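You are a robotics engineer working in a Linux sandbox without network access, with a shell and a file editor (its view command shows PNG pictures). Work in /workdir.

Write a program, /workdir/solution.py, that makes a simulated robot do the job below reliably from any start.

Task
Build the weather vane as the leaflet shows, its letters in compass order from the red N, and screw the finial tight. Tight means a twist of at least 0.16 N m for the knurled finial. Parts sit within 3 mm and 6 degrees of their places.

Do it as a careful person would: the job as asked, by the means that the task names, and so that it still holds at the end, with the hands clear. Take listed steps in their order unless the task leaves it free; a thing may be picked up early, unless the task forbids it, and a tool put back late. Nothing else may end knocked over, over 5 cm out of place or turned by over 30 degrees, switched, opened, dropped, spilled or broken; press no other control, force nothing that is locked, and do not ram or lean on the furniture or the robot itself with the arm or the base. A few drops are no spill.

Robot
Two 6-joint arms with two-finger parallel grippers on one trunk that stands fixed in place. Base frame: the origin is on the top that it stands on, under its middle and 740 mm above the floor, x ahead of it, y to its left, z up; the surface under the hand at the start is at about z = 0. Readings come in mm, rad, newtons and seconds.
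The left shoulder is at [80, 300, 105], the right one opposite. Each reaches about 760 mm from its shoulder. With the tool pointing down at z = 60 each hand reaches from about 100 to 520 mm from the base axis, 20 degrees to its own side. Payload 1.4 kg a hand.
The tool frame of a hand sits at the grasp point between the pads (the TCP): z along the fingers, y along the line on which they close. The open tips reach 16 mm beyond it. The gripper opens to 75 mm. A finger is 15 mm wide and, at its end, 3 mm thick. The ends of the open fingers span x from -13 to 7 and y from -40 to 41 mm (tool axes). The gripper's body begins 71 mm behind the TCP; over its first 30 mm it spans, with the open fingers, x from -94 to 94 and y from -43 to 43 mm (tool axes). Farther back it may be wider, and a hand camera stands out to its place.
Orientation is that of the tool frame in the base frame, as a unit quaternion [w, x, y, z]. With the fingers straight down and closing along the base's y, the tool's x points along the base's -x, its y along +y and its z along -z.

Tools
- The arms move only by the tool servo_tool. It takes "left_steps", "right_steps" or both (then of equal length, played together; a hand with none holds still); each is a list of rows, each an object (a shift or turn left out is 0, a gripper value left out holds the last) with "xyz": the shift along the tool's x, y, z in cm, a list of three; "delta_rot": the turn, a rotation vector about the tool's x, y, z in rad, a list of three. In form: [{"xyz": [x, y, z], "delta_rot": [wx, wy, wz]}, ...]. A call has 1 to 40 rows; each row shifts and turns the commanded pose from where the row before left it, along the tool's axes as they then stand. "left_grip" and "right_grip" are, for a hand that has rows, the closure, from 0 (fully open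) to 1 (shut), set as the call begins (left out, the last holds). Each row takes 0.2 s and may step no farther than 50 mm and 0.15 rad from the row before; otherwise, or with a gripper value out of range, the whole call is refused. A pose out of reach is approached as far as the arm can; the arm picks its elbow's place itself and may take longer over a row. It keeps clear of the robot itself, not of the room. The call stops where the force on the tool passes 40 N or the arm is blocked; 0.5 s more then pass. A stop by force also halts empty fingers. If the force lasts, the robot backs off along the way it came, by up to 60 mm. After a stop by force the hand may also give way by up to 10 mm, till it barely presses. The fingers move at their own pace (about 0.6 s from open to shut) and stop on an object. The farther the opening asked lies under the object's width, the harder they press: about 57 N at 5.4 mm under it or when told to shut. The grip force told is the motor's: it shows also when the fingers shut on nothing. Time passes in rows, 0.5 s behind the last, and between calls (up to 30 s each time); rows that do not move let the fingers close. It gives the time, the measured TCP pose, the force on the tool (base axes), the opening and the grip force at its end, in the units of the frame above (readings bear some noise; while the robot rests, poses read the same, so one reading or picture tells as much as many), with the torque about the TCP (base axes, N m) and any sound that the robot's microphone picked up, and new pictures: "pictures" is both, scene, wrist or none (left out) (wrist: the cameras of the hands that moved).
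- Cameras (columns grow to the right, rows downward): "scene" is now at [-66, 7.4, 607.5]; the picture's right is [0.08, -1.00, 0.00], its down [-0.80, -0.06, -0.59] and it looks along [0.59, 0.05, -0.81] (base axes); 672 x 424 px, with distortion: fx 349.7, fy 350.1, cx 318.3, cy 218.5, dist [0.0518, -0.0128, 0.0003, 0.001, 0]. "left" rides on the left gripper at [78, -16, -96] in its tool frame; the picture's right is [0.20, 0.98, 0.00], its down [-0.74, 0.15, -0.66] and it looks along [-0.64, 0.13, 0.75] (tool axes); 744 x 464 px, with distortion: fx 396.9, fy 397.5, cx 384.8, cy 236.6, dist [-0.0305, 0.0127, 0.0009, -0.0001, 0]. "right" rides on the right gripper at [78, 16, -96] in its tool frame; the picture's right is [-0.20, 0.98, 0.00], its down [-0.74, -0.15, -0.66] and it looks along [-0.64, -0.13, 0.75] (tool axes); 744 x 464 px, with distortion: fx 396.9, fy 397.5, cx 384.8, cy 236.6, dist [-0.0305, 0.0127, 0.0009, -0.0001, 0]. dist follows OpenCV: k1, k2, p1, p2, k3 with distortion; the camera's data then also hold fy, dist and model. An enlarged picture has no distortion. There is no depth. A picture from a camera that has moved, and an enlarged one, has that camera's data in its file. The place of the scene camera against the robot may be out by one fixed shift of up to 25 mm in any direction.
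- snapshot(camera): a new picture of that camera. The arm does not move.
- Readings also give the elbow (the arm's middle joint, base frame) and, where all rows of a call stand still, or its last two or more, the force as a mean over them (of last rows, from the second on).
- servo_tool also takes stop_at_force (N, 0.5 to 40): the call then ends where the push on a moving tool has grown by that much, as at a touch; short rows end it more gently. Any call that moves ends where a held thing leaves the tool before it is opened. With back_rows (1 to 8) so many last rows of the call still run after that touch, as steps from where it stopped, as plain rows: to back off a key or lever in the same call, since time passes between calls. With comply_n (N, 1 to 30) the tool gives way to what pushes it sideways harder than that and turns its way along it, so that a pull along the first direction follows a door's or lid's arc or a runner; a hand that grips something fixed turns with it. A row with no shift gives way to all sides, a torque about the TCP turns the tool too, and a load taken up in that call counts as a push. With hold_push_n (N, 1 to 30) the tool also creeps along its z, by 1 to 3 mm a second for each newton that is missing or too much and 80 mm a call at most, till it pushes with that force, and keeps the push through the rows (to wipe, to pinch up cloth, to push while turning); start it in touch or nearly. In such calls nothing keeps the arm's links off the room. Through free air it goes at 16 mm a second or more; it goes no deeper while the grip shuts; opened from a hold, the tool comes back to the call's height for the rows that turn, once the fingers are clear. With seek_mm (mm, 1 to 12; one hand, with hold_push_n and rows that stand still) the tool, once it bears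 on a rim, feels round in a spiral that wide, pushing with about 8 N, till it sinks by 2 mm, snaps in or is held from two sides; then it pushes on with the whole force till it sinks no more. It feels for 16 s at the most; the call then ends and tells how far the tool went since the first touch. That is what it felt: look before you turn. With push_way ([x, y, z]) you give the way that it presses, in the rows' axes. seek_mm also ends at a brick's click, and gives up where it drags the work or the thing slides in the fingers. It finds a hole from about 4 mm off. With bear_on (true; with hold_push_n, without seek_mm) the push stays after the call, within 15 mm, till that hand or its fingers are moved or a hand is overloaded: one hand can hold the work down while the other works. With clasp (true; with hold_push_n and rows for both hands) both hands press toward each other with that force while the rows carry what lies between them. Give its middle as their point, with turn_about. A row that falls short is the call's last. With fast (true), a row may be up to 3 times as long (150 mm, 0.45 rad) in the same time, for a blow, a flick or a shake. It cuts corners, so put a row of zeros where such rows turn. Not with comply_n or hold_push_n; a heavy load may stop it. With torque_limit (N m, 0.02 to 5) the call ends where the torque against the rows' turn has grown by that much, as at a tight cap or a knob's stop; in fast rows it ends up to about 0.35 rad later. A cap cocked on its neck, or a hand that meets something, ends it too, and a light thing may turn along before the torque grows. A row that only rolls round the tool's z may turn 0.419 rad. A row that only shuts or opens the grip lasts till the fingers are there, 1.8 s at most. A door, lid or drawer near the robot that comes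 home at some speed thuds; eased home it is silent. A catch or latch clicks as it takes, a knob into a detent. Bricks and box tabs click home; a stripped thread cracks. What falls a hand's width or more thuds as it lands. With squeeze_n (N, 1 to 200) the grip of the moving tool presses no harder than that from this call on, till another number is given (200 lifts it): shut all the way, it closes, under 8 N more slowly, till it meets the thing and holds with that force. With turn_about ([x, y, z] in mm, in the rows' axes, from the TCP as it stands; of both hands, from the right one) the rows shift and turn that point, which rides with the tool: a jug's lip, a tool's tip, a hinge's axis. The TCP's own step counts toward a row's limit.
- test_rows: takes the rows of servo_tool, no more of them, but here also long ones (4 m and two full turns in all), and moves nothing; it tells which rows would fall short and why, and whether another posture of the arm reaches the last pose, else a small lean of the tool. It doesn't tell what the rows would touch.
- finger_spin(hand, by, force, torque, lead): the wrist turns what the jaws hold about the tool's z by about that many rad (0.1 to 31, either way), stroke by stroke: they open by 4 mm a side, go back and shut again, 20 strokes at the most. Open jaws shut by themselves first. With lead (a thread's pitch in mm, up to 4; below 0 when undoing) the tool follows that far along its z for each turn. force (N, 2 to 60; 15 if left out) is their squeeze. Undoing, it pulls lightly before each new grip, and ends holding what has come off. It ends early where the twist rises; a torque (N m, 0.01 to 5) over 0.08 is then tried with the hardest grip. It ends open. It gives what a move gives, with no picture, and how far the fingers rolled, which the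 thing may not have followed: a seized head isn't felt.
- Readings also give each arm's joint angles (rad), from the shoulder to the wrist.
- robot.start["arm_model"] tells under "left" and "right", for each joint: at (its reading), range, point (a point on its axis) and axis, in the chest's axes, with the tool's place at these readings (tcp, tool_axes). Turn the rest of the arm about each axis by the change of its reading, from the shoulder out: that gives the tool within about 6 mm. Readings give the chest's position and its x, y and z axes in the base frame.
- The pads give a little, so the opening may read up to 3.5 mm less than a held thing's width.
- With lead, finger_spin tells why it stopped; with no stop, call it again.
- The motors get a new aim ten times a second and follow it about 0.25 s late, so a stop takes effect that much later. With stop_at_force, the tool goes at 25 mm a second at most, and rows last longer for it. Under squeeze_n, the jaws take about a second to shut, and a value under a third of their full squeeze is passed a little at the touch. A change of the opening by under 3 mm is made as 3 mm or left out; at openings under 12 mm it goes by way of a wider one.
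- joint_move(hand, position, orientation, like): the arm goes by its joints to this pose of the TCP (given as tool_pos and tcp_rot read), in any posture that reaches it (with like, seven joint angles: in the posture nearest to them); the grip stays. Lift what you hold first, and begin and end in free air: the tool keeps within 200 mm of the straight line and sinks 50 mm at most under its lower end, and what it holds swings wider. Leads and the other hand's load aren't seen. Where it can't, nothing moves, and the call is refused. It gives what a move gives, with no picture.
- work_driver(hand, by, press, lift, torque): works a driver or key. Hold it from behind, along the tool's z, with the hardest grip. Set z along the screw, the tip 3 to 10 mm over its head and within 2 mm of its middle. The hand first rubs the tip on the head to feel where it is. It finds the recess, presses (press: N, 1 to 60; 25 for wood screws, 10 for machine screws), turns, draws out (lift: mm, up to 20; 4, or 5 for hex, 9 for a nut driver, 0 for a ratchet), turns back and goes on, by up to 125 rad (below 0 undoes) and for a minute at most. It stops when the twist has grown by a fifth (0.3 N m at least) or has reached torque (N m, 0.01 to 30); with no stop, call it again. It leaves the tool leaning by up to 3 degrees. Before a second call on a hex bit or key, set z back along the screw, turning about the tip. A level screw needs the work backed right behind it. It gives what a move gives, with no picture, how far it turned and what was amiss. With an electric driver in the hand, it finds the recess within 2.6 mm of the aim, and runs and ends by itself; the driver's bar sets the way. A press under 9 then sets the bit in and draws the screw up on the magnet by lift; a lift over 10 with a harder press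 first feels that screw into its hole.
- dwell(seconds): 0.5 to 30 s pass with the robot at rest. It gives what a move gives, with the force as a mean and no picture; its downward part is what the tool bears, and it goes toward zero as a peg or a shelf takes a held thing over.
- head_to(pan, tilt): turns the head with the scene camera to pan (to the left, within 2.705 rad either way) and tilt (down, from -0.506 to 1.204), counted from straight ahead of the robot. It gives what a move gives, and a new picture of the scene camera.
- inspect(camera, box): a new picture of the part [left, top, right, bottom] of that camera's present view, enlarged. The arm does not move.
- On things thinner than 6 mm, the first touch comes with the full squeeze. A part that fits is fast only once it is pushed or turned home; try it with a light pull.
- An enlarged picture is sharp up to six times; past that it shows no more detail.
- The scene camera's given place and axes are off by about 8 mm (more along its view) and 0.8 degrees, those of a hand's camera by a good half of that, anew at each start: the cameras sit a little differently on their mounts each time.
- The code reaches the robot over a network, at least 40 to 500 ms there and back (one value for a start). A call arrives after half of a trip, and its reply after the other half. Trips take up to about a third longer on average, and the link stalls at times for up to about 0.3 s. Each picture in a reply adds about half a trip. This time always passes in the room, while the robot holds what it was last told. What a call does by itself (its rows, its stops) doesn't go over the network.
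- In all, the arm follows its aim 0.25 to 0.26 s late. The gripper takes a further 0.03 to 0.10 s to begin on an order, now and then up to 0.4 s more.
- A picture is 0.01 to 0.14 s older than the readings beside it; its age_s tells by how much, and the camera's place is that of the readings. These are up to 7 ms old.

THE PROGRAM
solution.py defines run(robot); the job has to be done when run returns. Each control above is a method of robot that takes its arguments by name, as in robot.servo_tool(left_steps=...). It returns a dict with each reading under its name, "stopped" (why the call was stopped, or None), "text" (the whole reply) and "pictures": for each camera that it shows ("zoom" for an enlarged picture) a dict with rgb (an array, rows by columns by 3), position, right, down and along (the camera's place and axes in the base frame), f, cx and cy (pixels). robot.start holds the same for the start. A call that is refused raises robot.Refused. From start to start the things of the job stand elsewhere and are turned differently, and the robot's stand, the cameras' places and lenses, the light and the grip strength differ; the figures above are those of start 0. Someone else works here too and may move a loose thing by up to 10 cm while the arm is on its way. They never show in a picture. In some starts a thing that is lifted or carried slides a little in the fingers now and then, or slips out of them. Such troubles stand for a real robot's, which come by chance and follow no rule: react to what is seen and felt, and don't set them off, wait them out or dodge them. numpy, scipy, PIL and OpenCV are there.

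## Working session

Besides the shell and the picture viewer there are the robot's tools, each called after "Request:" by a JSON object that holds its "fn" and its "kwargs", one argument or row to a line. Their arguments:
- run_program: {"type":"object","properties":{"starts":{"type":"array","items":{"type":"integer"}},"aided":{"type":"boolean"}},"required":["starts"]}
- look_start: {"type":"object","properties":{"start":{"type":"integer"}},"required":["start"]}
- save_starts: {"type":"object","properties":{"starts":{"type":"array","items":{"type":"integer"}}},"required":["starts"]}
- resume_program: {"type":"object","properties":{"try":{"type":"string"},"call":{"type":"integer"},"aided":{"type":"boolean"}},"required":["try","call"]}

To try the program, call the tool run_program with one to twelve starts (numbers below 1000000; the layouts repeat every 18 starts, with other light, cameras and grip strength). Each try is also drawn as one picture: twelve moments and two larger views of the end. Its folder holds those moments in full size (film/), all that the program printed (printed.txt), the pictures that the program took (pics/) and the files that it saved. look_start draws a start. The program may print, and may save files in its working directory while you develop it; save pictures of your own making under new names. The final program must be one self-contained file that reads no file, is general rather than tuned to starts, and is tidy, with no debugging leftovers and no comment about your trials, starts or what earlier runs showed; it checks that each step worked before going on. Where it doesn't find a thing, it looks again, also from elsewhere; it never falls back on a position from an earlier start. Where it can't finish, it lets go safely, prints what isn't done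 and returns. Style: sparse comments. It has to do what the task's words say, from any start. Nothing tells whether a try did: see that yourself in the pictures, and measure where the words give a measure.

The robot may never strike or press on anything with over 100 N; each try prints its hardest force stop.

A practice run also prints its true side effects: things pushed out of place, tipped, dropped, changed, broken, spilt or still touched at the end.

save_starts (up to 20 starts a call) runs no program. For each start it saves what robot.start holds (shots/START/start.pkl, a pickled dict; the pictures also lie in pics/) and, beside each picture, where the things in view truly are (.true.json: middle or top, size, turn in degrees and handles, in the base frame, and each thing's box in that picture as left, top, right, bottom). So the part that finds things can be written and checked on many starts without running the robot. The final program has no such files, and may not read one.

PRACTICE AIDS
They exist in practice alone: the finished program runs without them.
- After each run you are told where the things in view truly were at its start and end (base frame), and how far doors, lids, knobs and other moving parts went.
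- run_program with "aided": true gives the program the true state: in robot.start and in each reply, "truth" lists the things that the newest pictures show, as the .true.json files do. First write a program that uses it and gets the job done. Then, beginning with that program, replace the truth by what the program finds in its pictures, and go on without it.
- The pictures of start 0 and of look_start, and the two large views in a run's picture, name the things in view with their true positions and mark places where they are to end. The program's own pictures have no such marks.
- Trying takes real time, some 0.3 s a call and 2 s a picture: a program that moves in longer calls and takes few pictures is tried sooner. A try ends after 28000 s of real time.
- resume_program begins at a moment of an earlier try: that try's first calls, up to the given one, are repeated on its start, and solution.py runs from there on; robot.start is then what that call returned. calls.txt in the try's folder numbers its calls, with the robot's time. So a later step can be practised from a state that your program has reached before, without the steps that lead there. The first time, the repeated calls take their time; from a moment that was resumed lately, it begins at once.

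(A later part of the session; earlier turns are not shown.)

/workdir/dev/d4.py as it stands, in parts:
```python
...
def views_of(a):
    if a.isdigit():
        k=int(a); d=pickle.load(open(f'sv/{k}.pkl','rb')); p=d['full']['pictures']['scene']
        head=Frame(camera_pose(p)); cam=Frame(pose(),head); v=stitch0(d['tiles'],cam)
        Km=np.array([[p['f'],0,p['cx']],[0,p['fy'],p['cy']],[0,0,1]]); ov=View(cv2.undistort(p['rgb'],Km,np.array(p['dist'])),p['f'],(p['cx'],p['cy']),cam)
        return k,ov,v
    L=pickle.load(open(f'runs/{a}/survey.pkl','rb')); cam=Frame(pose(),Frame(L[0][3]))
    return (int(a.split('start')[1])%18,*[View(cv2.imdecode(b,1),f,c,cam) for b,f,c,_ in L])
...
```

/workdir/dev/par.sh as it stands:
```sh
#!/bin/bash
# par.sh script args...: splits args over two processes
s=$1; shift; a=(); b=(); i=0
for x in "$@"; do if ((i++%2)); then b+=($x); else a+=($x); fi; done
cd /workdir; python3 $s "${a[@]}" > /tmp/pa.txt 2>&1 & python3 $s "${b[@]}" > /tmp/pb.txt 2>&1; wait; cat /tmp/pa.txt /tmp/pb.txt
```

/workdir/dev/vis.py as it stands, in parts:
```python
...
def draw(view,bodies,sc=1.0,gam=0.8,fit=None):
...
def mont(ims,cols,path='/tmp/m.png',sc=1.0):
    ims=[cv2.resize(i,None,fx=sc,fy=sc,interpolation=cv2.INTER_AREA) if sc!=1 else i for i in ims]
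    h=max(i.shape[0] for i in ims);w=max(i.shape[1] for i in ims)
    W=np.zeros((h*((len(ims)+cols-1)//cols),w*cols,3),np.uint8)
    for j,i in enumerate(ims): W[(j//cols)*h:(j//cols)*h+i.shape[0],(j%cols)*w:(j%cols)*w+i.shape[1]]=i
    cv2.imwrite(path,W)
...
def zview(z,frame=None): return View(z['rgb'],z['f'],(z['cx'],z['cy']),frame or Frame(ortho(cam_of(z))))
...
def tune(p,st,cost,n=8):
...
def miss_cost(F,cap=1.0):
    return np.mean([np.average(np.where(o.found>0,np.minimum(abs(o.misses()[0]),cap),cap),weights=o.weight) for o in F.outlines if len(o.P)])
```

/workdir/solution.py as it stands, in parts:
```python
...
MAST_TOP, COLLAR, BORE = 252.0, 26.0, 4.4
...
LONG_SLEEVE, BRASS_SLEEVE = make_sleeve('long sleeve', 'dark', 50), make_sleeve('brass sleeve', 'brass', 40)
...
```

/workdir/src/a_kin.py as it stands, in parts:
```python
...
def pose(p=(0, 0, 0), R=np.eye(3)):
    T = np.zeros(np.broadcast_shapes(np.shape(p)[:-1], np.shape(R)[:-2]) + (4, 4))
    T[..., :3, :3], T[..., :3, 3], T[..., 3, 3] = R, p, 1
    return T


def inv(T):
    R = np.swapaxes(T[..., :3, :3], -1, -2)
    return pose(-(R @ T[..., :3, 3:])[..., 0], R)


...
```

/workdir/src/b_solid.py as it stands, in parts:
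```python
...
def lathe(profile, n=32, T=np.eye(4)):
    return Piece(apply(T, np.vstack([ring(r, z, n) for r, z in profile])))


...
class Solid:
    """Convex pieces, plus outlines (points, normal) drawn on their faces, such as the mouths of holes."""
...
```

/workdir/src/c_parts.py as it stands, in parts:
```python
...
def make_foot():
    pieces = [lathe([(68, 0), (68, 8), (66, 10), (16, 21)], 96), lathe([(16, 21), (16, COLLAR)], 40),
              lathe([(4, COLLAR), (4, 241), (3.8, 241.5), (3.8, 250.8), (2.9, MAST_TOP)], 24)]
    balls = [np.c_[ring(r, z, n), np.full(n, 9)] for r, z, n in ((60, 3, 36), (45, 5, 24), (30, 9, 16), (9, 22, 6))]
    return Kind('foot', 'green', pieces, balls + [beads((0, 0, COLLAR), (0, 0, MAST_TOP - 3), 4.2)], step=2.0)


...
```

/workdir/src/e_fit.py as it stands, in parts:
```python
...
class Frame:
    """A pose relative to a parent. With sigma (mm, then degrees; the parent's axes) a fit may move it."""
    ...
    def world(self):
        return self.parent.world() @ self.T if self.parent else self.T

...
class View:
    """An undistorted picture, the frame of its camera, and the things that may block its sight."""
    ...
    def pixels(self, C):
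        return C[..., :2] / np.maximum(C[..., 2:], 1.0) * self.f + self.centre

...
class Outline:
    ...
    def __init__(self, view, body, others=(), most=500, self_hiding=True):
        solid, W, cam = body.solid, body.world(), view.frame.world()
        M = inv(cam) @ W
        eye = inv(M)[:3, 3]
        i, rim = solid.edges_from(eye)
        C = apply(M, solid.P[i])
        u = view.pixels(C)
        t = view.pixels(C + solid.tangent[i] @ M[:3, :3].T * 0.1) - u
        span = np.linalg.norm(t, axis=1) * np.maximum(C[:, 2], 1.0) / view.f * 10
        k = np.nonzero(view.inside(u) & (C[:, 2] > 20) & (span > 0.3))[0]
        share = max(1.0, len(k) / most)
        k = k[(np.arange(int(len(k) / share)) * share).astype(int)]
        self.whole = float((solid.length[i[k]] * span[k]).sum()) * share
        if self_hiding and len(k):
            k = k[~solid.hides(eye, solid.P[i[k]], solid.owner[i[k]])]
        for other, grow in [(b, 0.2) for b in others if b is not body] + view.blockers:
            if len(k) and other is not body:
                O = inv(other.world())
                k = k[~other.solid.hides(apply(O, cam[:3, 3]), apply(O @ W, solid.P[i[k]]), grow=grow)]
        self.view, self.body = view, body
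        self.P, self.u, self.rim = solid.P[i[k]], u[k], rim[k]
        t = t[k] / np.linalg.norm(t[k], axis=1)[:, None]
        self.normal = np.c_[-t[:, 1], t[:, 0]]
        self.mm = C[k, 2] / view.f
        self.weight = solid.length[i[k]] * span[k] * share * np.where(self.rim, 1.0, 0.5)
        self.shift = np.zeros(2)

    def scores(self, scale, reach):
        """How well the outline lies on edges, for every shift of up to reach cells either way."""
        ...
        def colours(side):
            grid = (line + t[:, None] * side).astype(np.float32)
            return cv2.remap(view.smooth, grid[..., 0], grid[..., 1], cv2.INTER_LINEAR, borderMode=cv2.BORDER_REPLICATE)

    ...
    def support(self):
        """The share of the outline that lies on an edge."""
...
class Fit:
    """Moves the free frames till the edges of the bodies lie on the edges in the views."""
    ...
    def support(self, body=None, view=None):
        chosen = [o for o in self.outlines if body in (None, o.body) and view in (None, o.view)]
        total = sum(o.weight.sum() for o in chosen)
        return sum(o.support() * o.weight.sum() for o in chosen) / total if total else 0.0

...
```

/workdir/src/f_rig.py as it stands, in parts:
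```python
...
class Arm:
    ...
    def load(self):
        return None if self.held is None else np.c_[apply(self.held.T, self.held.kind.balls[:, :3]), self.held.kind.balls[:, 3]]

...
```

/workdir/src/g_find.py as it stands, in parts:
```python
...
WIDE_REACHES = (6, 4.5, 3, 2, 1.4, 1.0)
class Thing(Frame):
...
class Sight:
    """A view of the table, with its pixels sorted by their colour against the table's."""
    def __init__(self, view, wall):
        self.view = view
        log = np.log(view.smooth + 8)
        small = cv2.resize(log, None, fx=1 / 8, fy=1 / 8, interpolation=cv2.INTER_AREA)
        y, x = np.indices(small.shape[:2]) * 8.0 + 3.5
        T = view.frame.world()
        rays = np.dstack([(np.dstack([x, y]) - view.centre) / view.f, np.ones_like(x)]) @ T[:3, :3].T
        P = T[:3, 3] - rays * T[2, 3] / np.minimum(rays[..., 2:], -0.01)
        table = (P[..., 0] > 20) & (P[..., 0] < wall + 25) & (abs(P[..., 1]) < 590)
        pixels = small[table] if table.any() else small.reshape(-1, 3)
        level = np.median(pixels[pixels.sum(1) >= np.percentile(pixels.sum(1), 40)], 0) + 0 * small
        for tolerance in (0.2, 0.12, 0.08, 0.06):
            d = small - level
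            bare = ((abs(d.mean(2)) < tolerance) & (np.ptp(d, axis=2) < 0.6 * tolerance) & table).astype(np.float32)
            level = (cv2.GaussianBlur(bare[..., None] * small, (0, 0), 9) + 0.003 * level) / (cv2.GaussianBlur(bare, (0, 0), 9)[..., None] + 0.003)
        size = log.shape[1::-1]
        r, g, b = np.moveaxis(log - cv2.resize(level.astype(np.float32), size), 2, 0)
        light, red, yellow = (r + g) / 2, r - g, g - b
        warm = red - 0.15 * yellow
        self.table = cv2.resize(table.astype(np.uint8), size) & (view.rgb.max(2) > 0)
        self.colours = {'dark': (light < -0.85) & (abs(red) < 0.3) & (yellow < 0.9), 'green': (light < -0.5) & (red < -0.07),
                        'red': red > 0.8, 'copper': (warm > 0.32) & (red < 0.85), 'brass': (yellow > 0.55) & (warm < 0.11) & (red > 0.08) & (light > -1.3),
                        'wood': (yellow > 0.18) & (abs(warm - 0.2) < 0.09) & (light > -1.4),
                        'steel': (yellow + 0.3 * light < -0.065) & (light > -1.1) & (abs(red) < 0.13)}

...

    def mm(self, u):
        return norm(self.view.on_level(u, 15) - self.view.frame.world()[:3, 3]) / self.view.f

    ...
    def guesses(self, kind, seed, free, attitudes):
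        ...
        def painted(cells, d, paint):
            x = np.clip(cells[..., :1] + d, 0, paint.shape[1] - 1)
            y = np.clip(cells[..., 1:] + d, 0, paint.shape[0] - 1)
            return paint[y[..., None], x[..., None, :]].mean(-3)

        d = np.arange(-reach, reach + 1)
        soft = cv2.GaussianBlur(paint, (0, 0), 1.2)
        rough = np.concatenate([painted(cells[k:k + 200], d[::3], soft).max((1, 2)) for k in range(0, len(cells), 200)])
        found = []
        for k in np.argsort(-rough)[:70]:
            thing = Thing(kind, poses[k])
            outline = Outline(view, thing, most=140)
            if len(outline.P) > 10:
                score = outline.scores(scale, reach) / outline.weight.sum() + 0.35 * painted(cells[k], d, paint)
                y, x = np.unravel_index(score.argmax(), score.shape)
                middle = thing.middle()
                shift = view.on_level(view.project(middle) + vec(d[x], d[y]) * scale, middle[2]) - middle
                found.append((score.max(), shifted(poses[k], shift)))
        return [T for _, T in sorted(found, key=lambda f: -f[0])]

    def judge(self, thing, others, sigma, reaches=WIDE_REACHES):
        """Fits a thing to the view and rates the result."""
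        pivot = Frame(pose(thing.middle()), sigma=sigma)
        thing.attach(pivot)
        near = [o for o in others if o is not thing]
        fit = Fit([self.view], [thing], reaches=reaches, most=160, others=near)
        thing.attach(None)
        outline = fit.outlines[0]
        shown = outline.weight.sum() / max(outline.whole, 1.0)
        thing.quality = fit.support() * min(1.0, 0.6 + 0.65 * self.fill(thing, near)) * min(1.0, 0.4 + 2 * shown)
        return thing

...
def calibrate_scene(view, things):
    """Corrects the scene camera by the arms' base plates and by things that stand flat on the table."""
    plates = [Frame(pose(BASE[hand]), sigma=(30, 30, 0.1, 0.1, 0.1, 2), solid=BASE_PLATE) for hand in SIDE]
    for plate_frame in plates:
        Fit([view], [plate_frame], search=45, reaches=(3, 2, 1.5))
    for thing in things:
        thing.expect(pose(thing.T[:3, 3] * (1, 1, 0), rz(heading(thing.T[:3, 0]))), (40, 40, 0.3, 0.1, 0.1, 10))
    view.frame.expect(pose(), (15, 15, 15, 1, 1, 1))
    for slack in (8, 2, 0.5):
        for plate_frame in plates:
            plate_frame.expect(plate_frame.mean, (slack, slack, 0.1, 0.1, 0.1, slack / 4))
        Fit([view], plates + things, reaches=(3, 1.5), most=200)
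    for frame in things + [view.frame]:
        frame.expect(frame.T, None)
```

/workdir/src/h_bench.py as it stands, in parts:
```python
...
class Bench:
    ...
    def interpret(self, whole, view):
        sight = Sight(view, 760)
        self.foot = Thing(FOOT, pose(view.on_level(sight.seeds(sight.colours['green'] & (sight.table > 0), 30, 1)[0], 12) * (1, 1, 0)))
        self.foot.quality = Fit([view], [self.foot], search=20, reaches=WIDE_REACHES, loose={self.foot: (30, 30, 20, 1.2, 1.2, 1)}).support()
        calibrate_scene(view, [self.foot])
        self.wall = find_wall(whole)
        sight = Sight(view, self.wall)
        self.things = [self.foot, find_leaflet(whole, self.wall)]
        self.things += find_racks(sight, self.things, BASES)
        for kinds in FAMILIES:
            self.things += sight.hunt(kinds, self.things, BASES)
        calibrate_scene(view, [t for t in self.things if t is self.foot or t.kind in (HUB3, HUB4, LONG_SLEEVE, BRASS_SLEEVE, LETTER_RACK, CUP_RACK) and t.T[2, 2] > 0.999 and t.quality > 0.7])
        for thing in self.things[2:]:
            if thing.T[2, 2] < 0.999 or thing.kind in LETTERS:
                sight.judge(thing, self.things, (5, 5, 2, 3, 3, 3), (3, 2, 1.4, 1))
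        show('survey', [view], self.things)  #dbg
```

View /tmp/m.png

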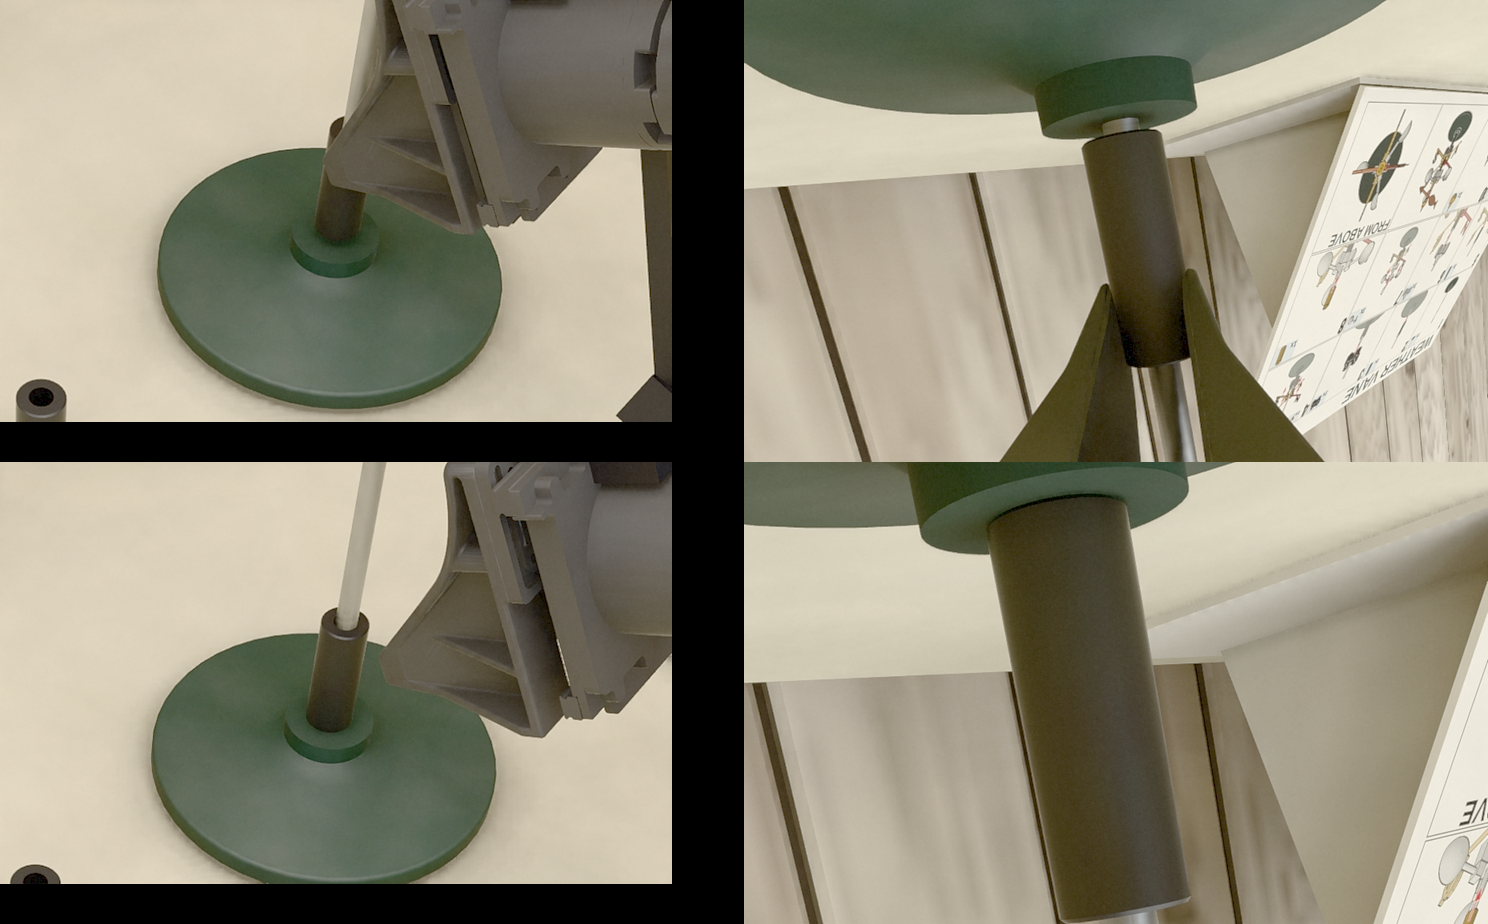

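```bash
cd /workdir && cat > /tmp/t.py <<'E'
exec(open('/workdir/dev/vis.py').read())
def pic(run,n):
    j=json.load(open(f'runs/{run}/pics/{n:03d}_zoom.json')); j['rgb']=cv2.imread(f'runs/{run}/pics/{n:03d}_zoom.png')[:,:,::-1]; return zview(j)
def foot(p):
    h0,rb,h1,rc,hc,top=p
    S=Solid([lathe([(68,0),(68,h0),(68-rb,h0+rb),(rc,h1)],96),lathe([(rc,h1),(rc,hc)],40),lathe([(4,hc),(4,241)],24)],step=1.0)
    return Frame(pose((516,-132,0)),solid=S)
def pivot(v):
    W=v.frame.world(); piv=Frame(pose((516,-132,40))); v.frame=Frame(inv(piv.T)@W,piv); return piv
V=[pic('015_start4',n) for n in (114,115,110)]; P=[pivot(v) for v in V]
sl=Thing(LONG_SLEEVE,pose((516,-132,30)))
fing=[]
p0=[8,1.5,20,17,30,252]
for v,pv,B in zip(V,P,([sl],[sl],[])):
    Fit([v],[foot(p0)]+B,search=25,reaches=(5,4,3,2,1.5,1),loose={pv:(20,20,20,3,3,3)})
def cost(p):
    f=foot(p); F=Fit([],[f,sl],pairs=[(V[0],f),(V[0],sl),(V[1],f),(V[1],sl),(V[2],f)],reaches=(1.2,0.8),loose={pv:(5,5,5,1.5,1.5,1.5) for pv in P}); c=miss_cost(F,0.8); return c
p=tune(p0,[0.7,0.5,0.7,0.5,0,0],cost,5)
mont([draw(v,[foot(p),sl]) for v in V],2)
E
python3 /tmp/t.py
```

```text
0.2862 [  8.09   1.06  20.    17.    30.   252.  ]
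```

View /tmp/m.png

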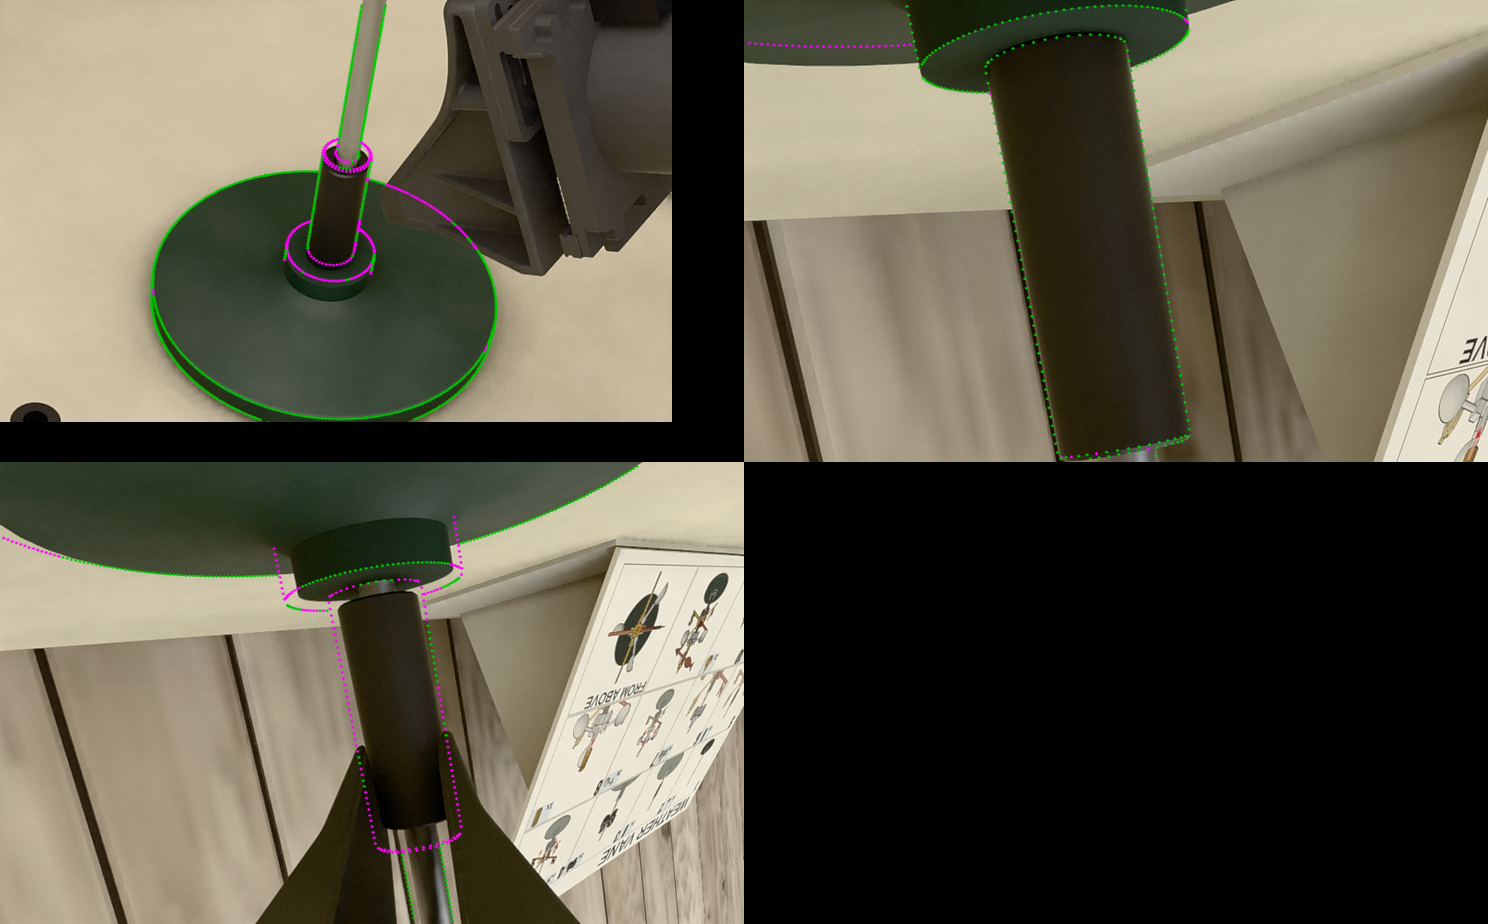

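```bash
cd /workdir && python3 - <<'E'
s=open('/tmp/t.py').read()
s=s.replace("h0,rb,h1,rc,hc,top=p","h0,rb,h1,rc,hc,z0=p").replace("lathe([(68,0),","lathe([(68,z0),").replace("p0=[8,1.5,20,17,30,252]","p0=[11.5,1.1,20,17,30,3]").replace("[0.7,0.5,0.7,0.5,0,0]","[0.7,0.5,0.7,0.5,0,0.7]").replace("loose={pv:(20,20,20,3,3,3)}","loose={pv:(4,4,4,1.5,1.5,1.5)}").replace("search=25","search=12")
open('/tmp/t.py','w').write(s)
E
python3 /tmp/t.py
```

```text
0.1444 [10.8   1.19 21.4  17.   30.    3.  ]
```

View /tmp/m.png

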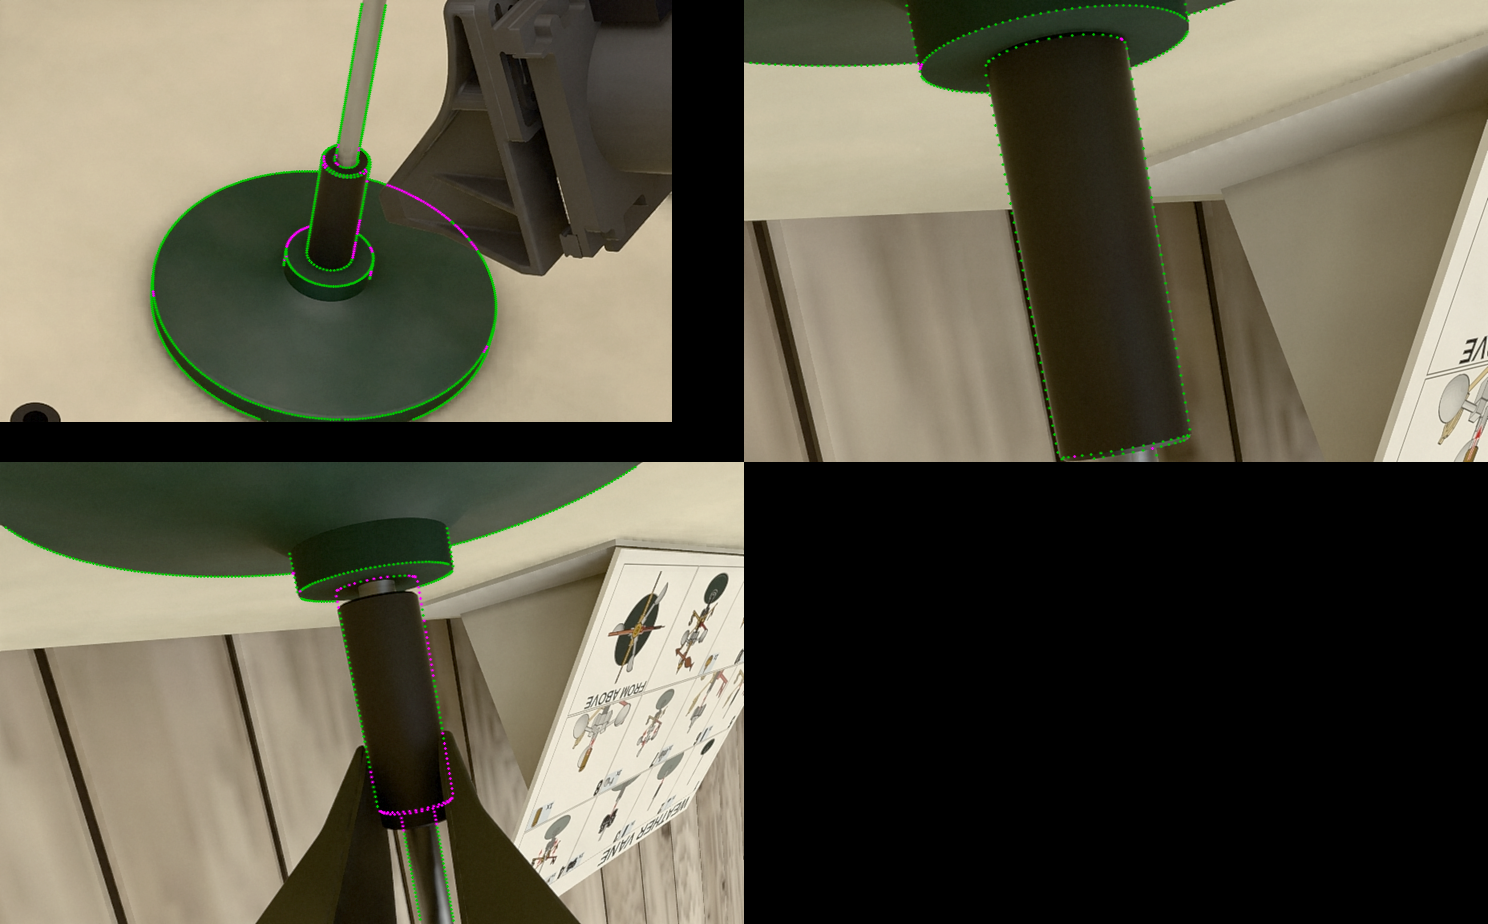

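```bash
cd /workdir && cat > dev/sub.py <<'E'
def sub(path,a,b,n=1):
    path='/workdir/'+(path if '/' in path else 'src/'+[f for f in __import__('os').listdir('/workdir/src') if f[0]==path][0])
    s=open(path).read(); assert a in s,(path,a); open(path,'w').write(s.replace(a,b,n))
E
python3 - <<'E'
exec(open('/workdir/dev/sub.py').read())
sub('c','lathe([(68, 0), (68, 8), (66, 10), (16, 21)], 96), lathe([(16, 21), (16, COLLAR)], 40)','lathe([(68, 3), (68, 10.8), (66.8, 12), (17, 21.6)], 96), lathe([(17, 21.6), (17, COLLAR)], 40)')
sub('c','((60, 3, 36), (45, 5, 24), (30, 9, 16), (9, 22, 6))','((61, 6, 36), (45, 8, 24), (30, 11, 16), (10, 22, 6))')
sub('e','''        self.normal = np.c_[-t[:, 1], t[:, 0]]
''','''        self.normal = np.c_[-t[:, 1], t[:, 0]]
        outward = view.pixels(C[k] + (solid.na + solid.nb)[i[k]] @ M[:3, :3].T * 0.1) - self.u
        self.normal[(outward * self.normal).sum(1) < 0] *= -1
''')
sub('g','''                score = outline.scores(scale, reach) / outline.weight.sum() + 0.35 * painted(cells[k], d, paint)
''','''                around = ((outline.u + outline.normal * (1.5 / mm + 1.5 * scale))[outline.rim] + 0.5) / scale
                score = (outline.scores(scale, reach) / outline.weight.sum() + 0.35 * painted(cells[k], d, paint)
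                         - 0.35 * painted(around.astype(int), d, paint))
''')
sub('g','''        fit = Fit([self.view], [thing], reaches=reaches, most=160, others=near)
''','''        if thing.kind.colour in ('wood', 'green'):
            Fit([self.silhouettes(thing.kind.colour)], [thing], reaches=reaches[:-1], most=160, others=near)
            reaches = reaches[-2:]
        fit = Fit([self.view], [thing], reaches=reaches, most=160, others=near)
''')
sub('g','''    def mm(self, u):''','''    def silhouettes(self, colour):
        """A view that shows only where a colour is."""
        if colour not in self.plain:
            mask = cv2.medianBlur(self.colours[colour].astype(np.uint8) * 200, 7)
            self.plain[colour] = View(np.dstack([mask] * 3), self.view.f, self.view.centre, self.view.frame, self.view.blockers)
        return self.plain[colour]

    def mm(self, u):''')
sub('g','''        self.view = view
        log''','''        self.view, self.plain = view, {}
        log''')
sub('g','Fit([view], plates + things, reaches=(3, 1.5), most=200)','Fit([view], plates + things, reaches=(slack / 3 + 2, 1.5), most=200)')
sub('h','''        self.foot.quality = Fit([view], [self.foot], search=20, reaches=WIDE_REACHES, loose={self.foot: (30, 30, 20, 1.2, 1.2, 1)}).support()
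''','''        Fit([sight.silhouettes('green')], [self.foot], search=20, reaches=WIDE_REACHES, loose={self.foot: (30, 30, 20, 1.2, 1.2, 1)})
        self.foot.quality = Fit([view], [self.foot], reaches=(2.5, 1.5, 1), loose={self.foot: (9, 9, 9, 1.2, 1.2, 1)}).support()
''')
E
dev/par.sh dev/d4.py $(seq 0 17) | sort -n
```

```text
0 12 16s four-w q0.70 e10 tilt179/0 | wind c q0.76 e250 tilt53/90 | wind c q0.70 e257 | MISS long s[373, 213]t0 | MISS north [393, 380]t2 | MISS east l[275, 430]t2 | MISS south [452, 356]t2 | MISS west l[334, 405]t2 | MISS wind c[266, -49]t90 | MISS wind c[476, -160]t50 | MISS fish p[524, -289]t3 | MISS letter[356, 375]t0
1 18 14s finial q0.74 e1 tilt39/90 | wind c q0.80 e239 tilt108/90 | MISS wind c[526, -270]t87
2 16 13s MISS south [435, 321]t2 | MISS fish p[525, -214]t52
3 14 14s cup ra q0.55 e630 | finial q0.56 e412 tilt116/90 | MISS north [305, 360]t2 | MISS east l[177, 372]t2 | MISS south [368, 353]t2 | MISS west l[241, 366]t2 | MISS finial[544, 55]t90 | MISS letter[271, 343]t0
4 14 12s cup ra q0.59 e514 | MISS north [358, 162]t2 | MISS east l[237, 120]t2 | MISS south [418, 183]t2 | MISS west l[297, 141]t2
5 17 15s finial q0.75 e1 tilt57/90 | MISS south [458, 282]t2
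6 13 16s cup ra q0.54 e604 | long s q0.56 e691 tilt73/0 | wind c q0.62 e17 | MISS long s[545, -100]t0 | MISS north [326, 203]t2 | MISS east l[198, 202]t2 | MISS south [390, 204]t2 | MISS west l[262, 202]t2 | MISS long s[451, -122]t0
7 14 15s cup ra q0.57 e591 | fish p q0.81 e5 tilt177/3 | wind c q0.71 e500 tilt155/90 | MISS north [413, 270]t2 | MISS east l[286, 260]t2 | MISS south [477, 276]t2 | MISS west l[350, 265]t2 | MISS wind c[398, -421]t90 | MISS letter[383, 248]t0
8 13 13s finial q0.74 e1 tilt41/90 | MISS north [367, 374]t2 | MISS east l[239, 373]t2 | MISS south [431, 374]t2 | MISS west l[303, 374]t2 | MISS fish p[580, -233]t3 | MISS letter[335, 354]t0
9 17 13s fish p q0.87 e11 | wind c q0.72 e239 tilt102/90 | MISS south [506, 278]t2 | MISS wind c[452, -61]t90
10 14 13s cup ra q0.60 e518 | MISS north [362, 229]t2 | MISS east l[235, 210]t2 | MISS south [425, 238]t2 | MISS west l[298, 219]t2
11 13 19s MISS north [390, 318]t2 | MISS east l[263, 333]t2 | MISS south [454, 310]t2 | MISS west l[327, 325]t2 | MISS fish p[309, -103]t3 | MISS letter[356, 302]t0
12 17 13s south  q0.71 e9 | wind c q0.75 e294 tilt103/90 | three- q0.60 e9 | MISS long s[588, 77]t0 | MISS wind c[492, -191]t81
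13 13 19s cup ra q0.56 e523 | fish p q0.50 e9 | finial q0.74 e2 tilt46/90 | wind c q0.61 e2 | wind c q0.47 e4 | MISS north [341, 309]t2 | MISS east l[216, 337]t2 | MISS south [403, 294]t2 | MISS west l[279, 323]t2 | MISS wind c[200, -275]t115 | MISS letter[305, 297]t0
14 12 17s cup ra q0.61 e581 | four-w q0.77 e7 tilt179/0 | wind c q0.86 e17 tilt111/90 | three- q0.61 e4 | MISS long s[185, -229]t0 | MISS north [309, 190]t2 | MISS east l[188, 230]t2 | MISS south [370, 169]t2 | MISS west l[248, 210]t2 | MISS long s[318, 62]t0
15 14 20s cup ra q0.55 e516 | MISS north [432, 245]t2 | MISS east l[305, 230]t2 | MISS south [496, 252]t2 | MISS west l[369, 237]t2
16 18 12s four-w q0.82 e8 tilt180/0 | wind c q0.71 e327 tilt113/90 | MISS wind c[627, -141]t90
17 17 16s east l q0.61 e6 | three- q0.61 e11 | MISS fish p[610, -250]t105
```

```bash
cd /workdir && cat > dev/d6.py <<'E'
import sys; A=sys.argv[1:]; sys.argv=['x']
exec(open('/workdir/dev/d4.py').read())
ims=[]
COL={'wood':(60,140,200),'steel':(255,120,0),'dark':(0,0,0),'green':(0,160,0),'red':(0,0,255),'copper':(200,0,200),'brass':(0,255,255)}
for a in A:
    k,ov,v=views_of(a); s=Sight(v,740); im=np.full_like(v.rgb,235)
    for c,col in COL.items(): im[s.colours[c]]=col
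    im[s.table==0]//=2
    o=cv2.imread(f'/tmp/d_{a}.jpg'); W=im.shape[1]; x0=int(W*0.13); x1=int(W*0.87)
    ims+=[cv2.resize(i[:,x0:x1],(800,int(800*i.shape[0]/(x1-x0))),interpolation=cv2.INTER_AREA) for i in (o,im)]
mont(ims,2)
E
python3 dev/d6.py 0 6 14 8
```

```text
(no output)
```

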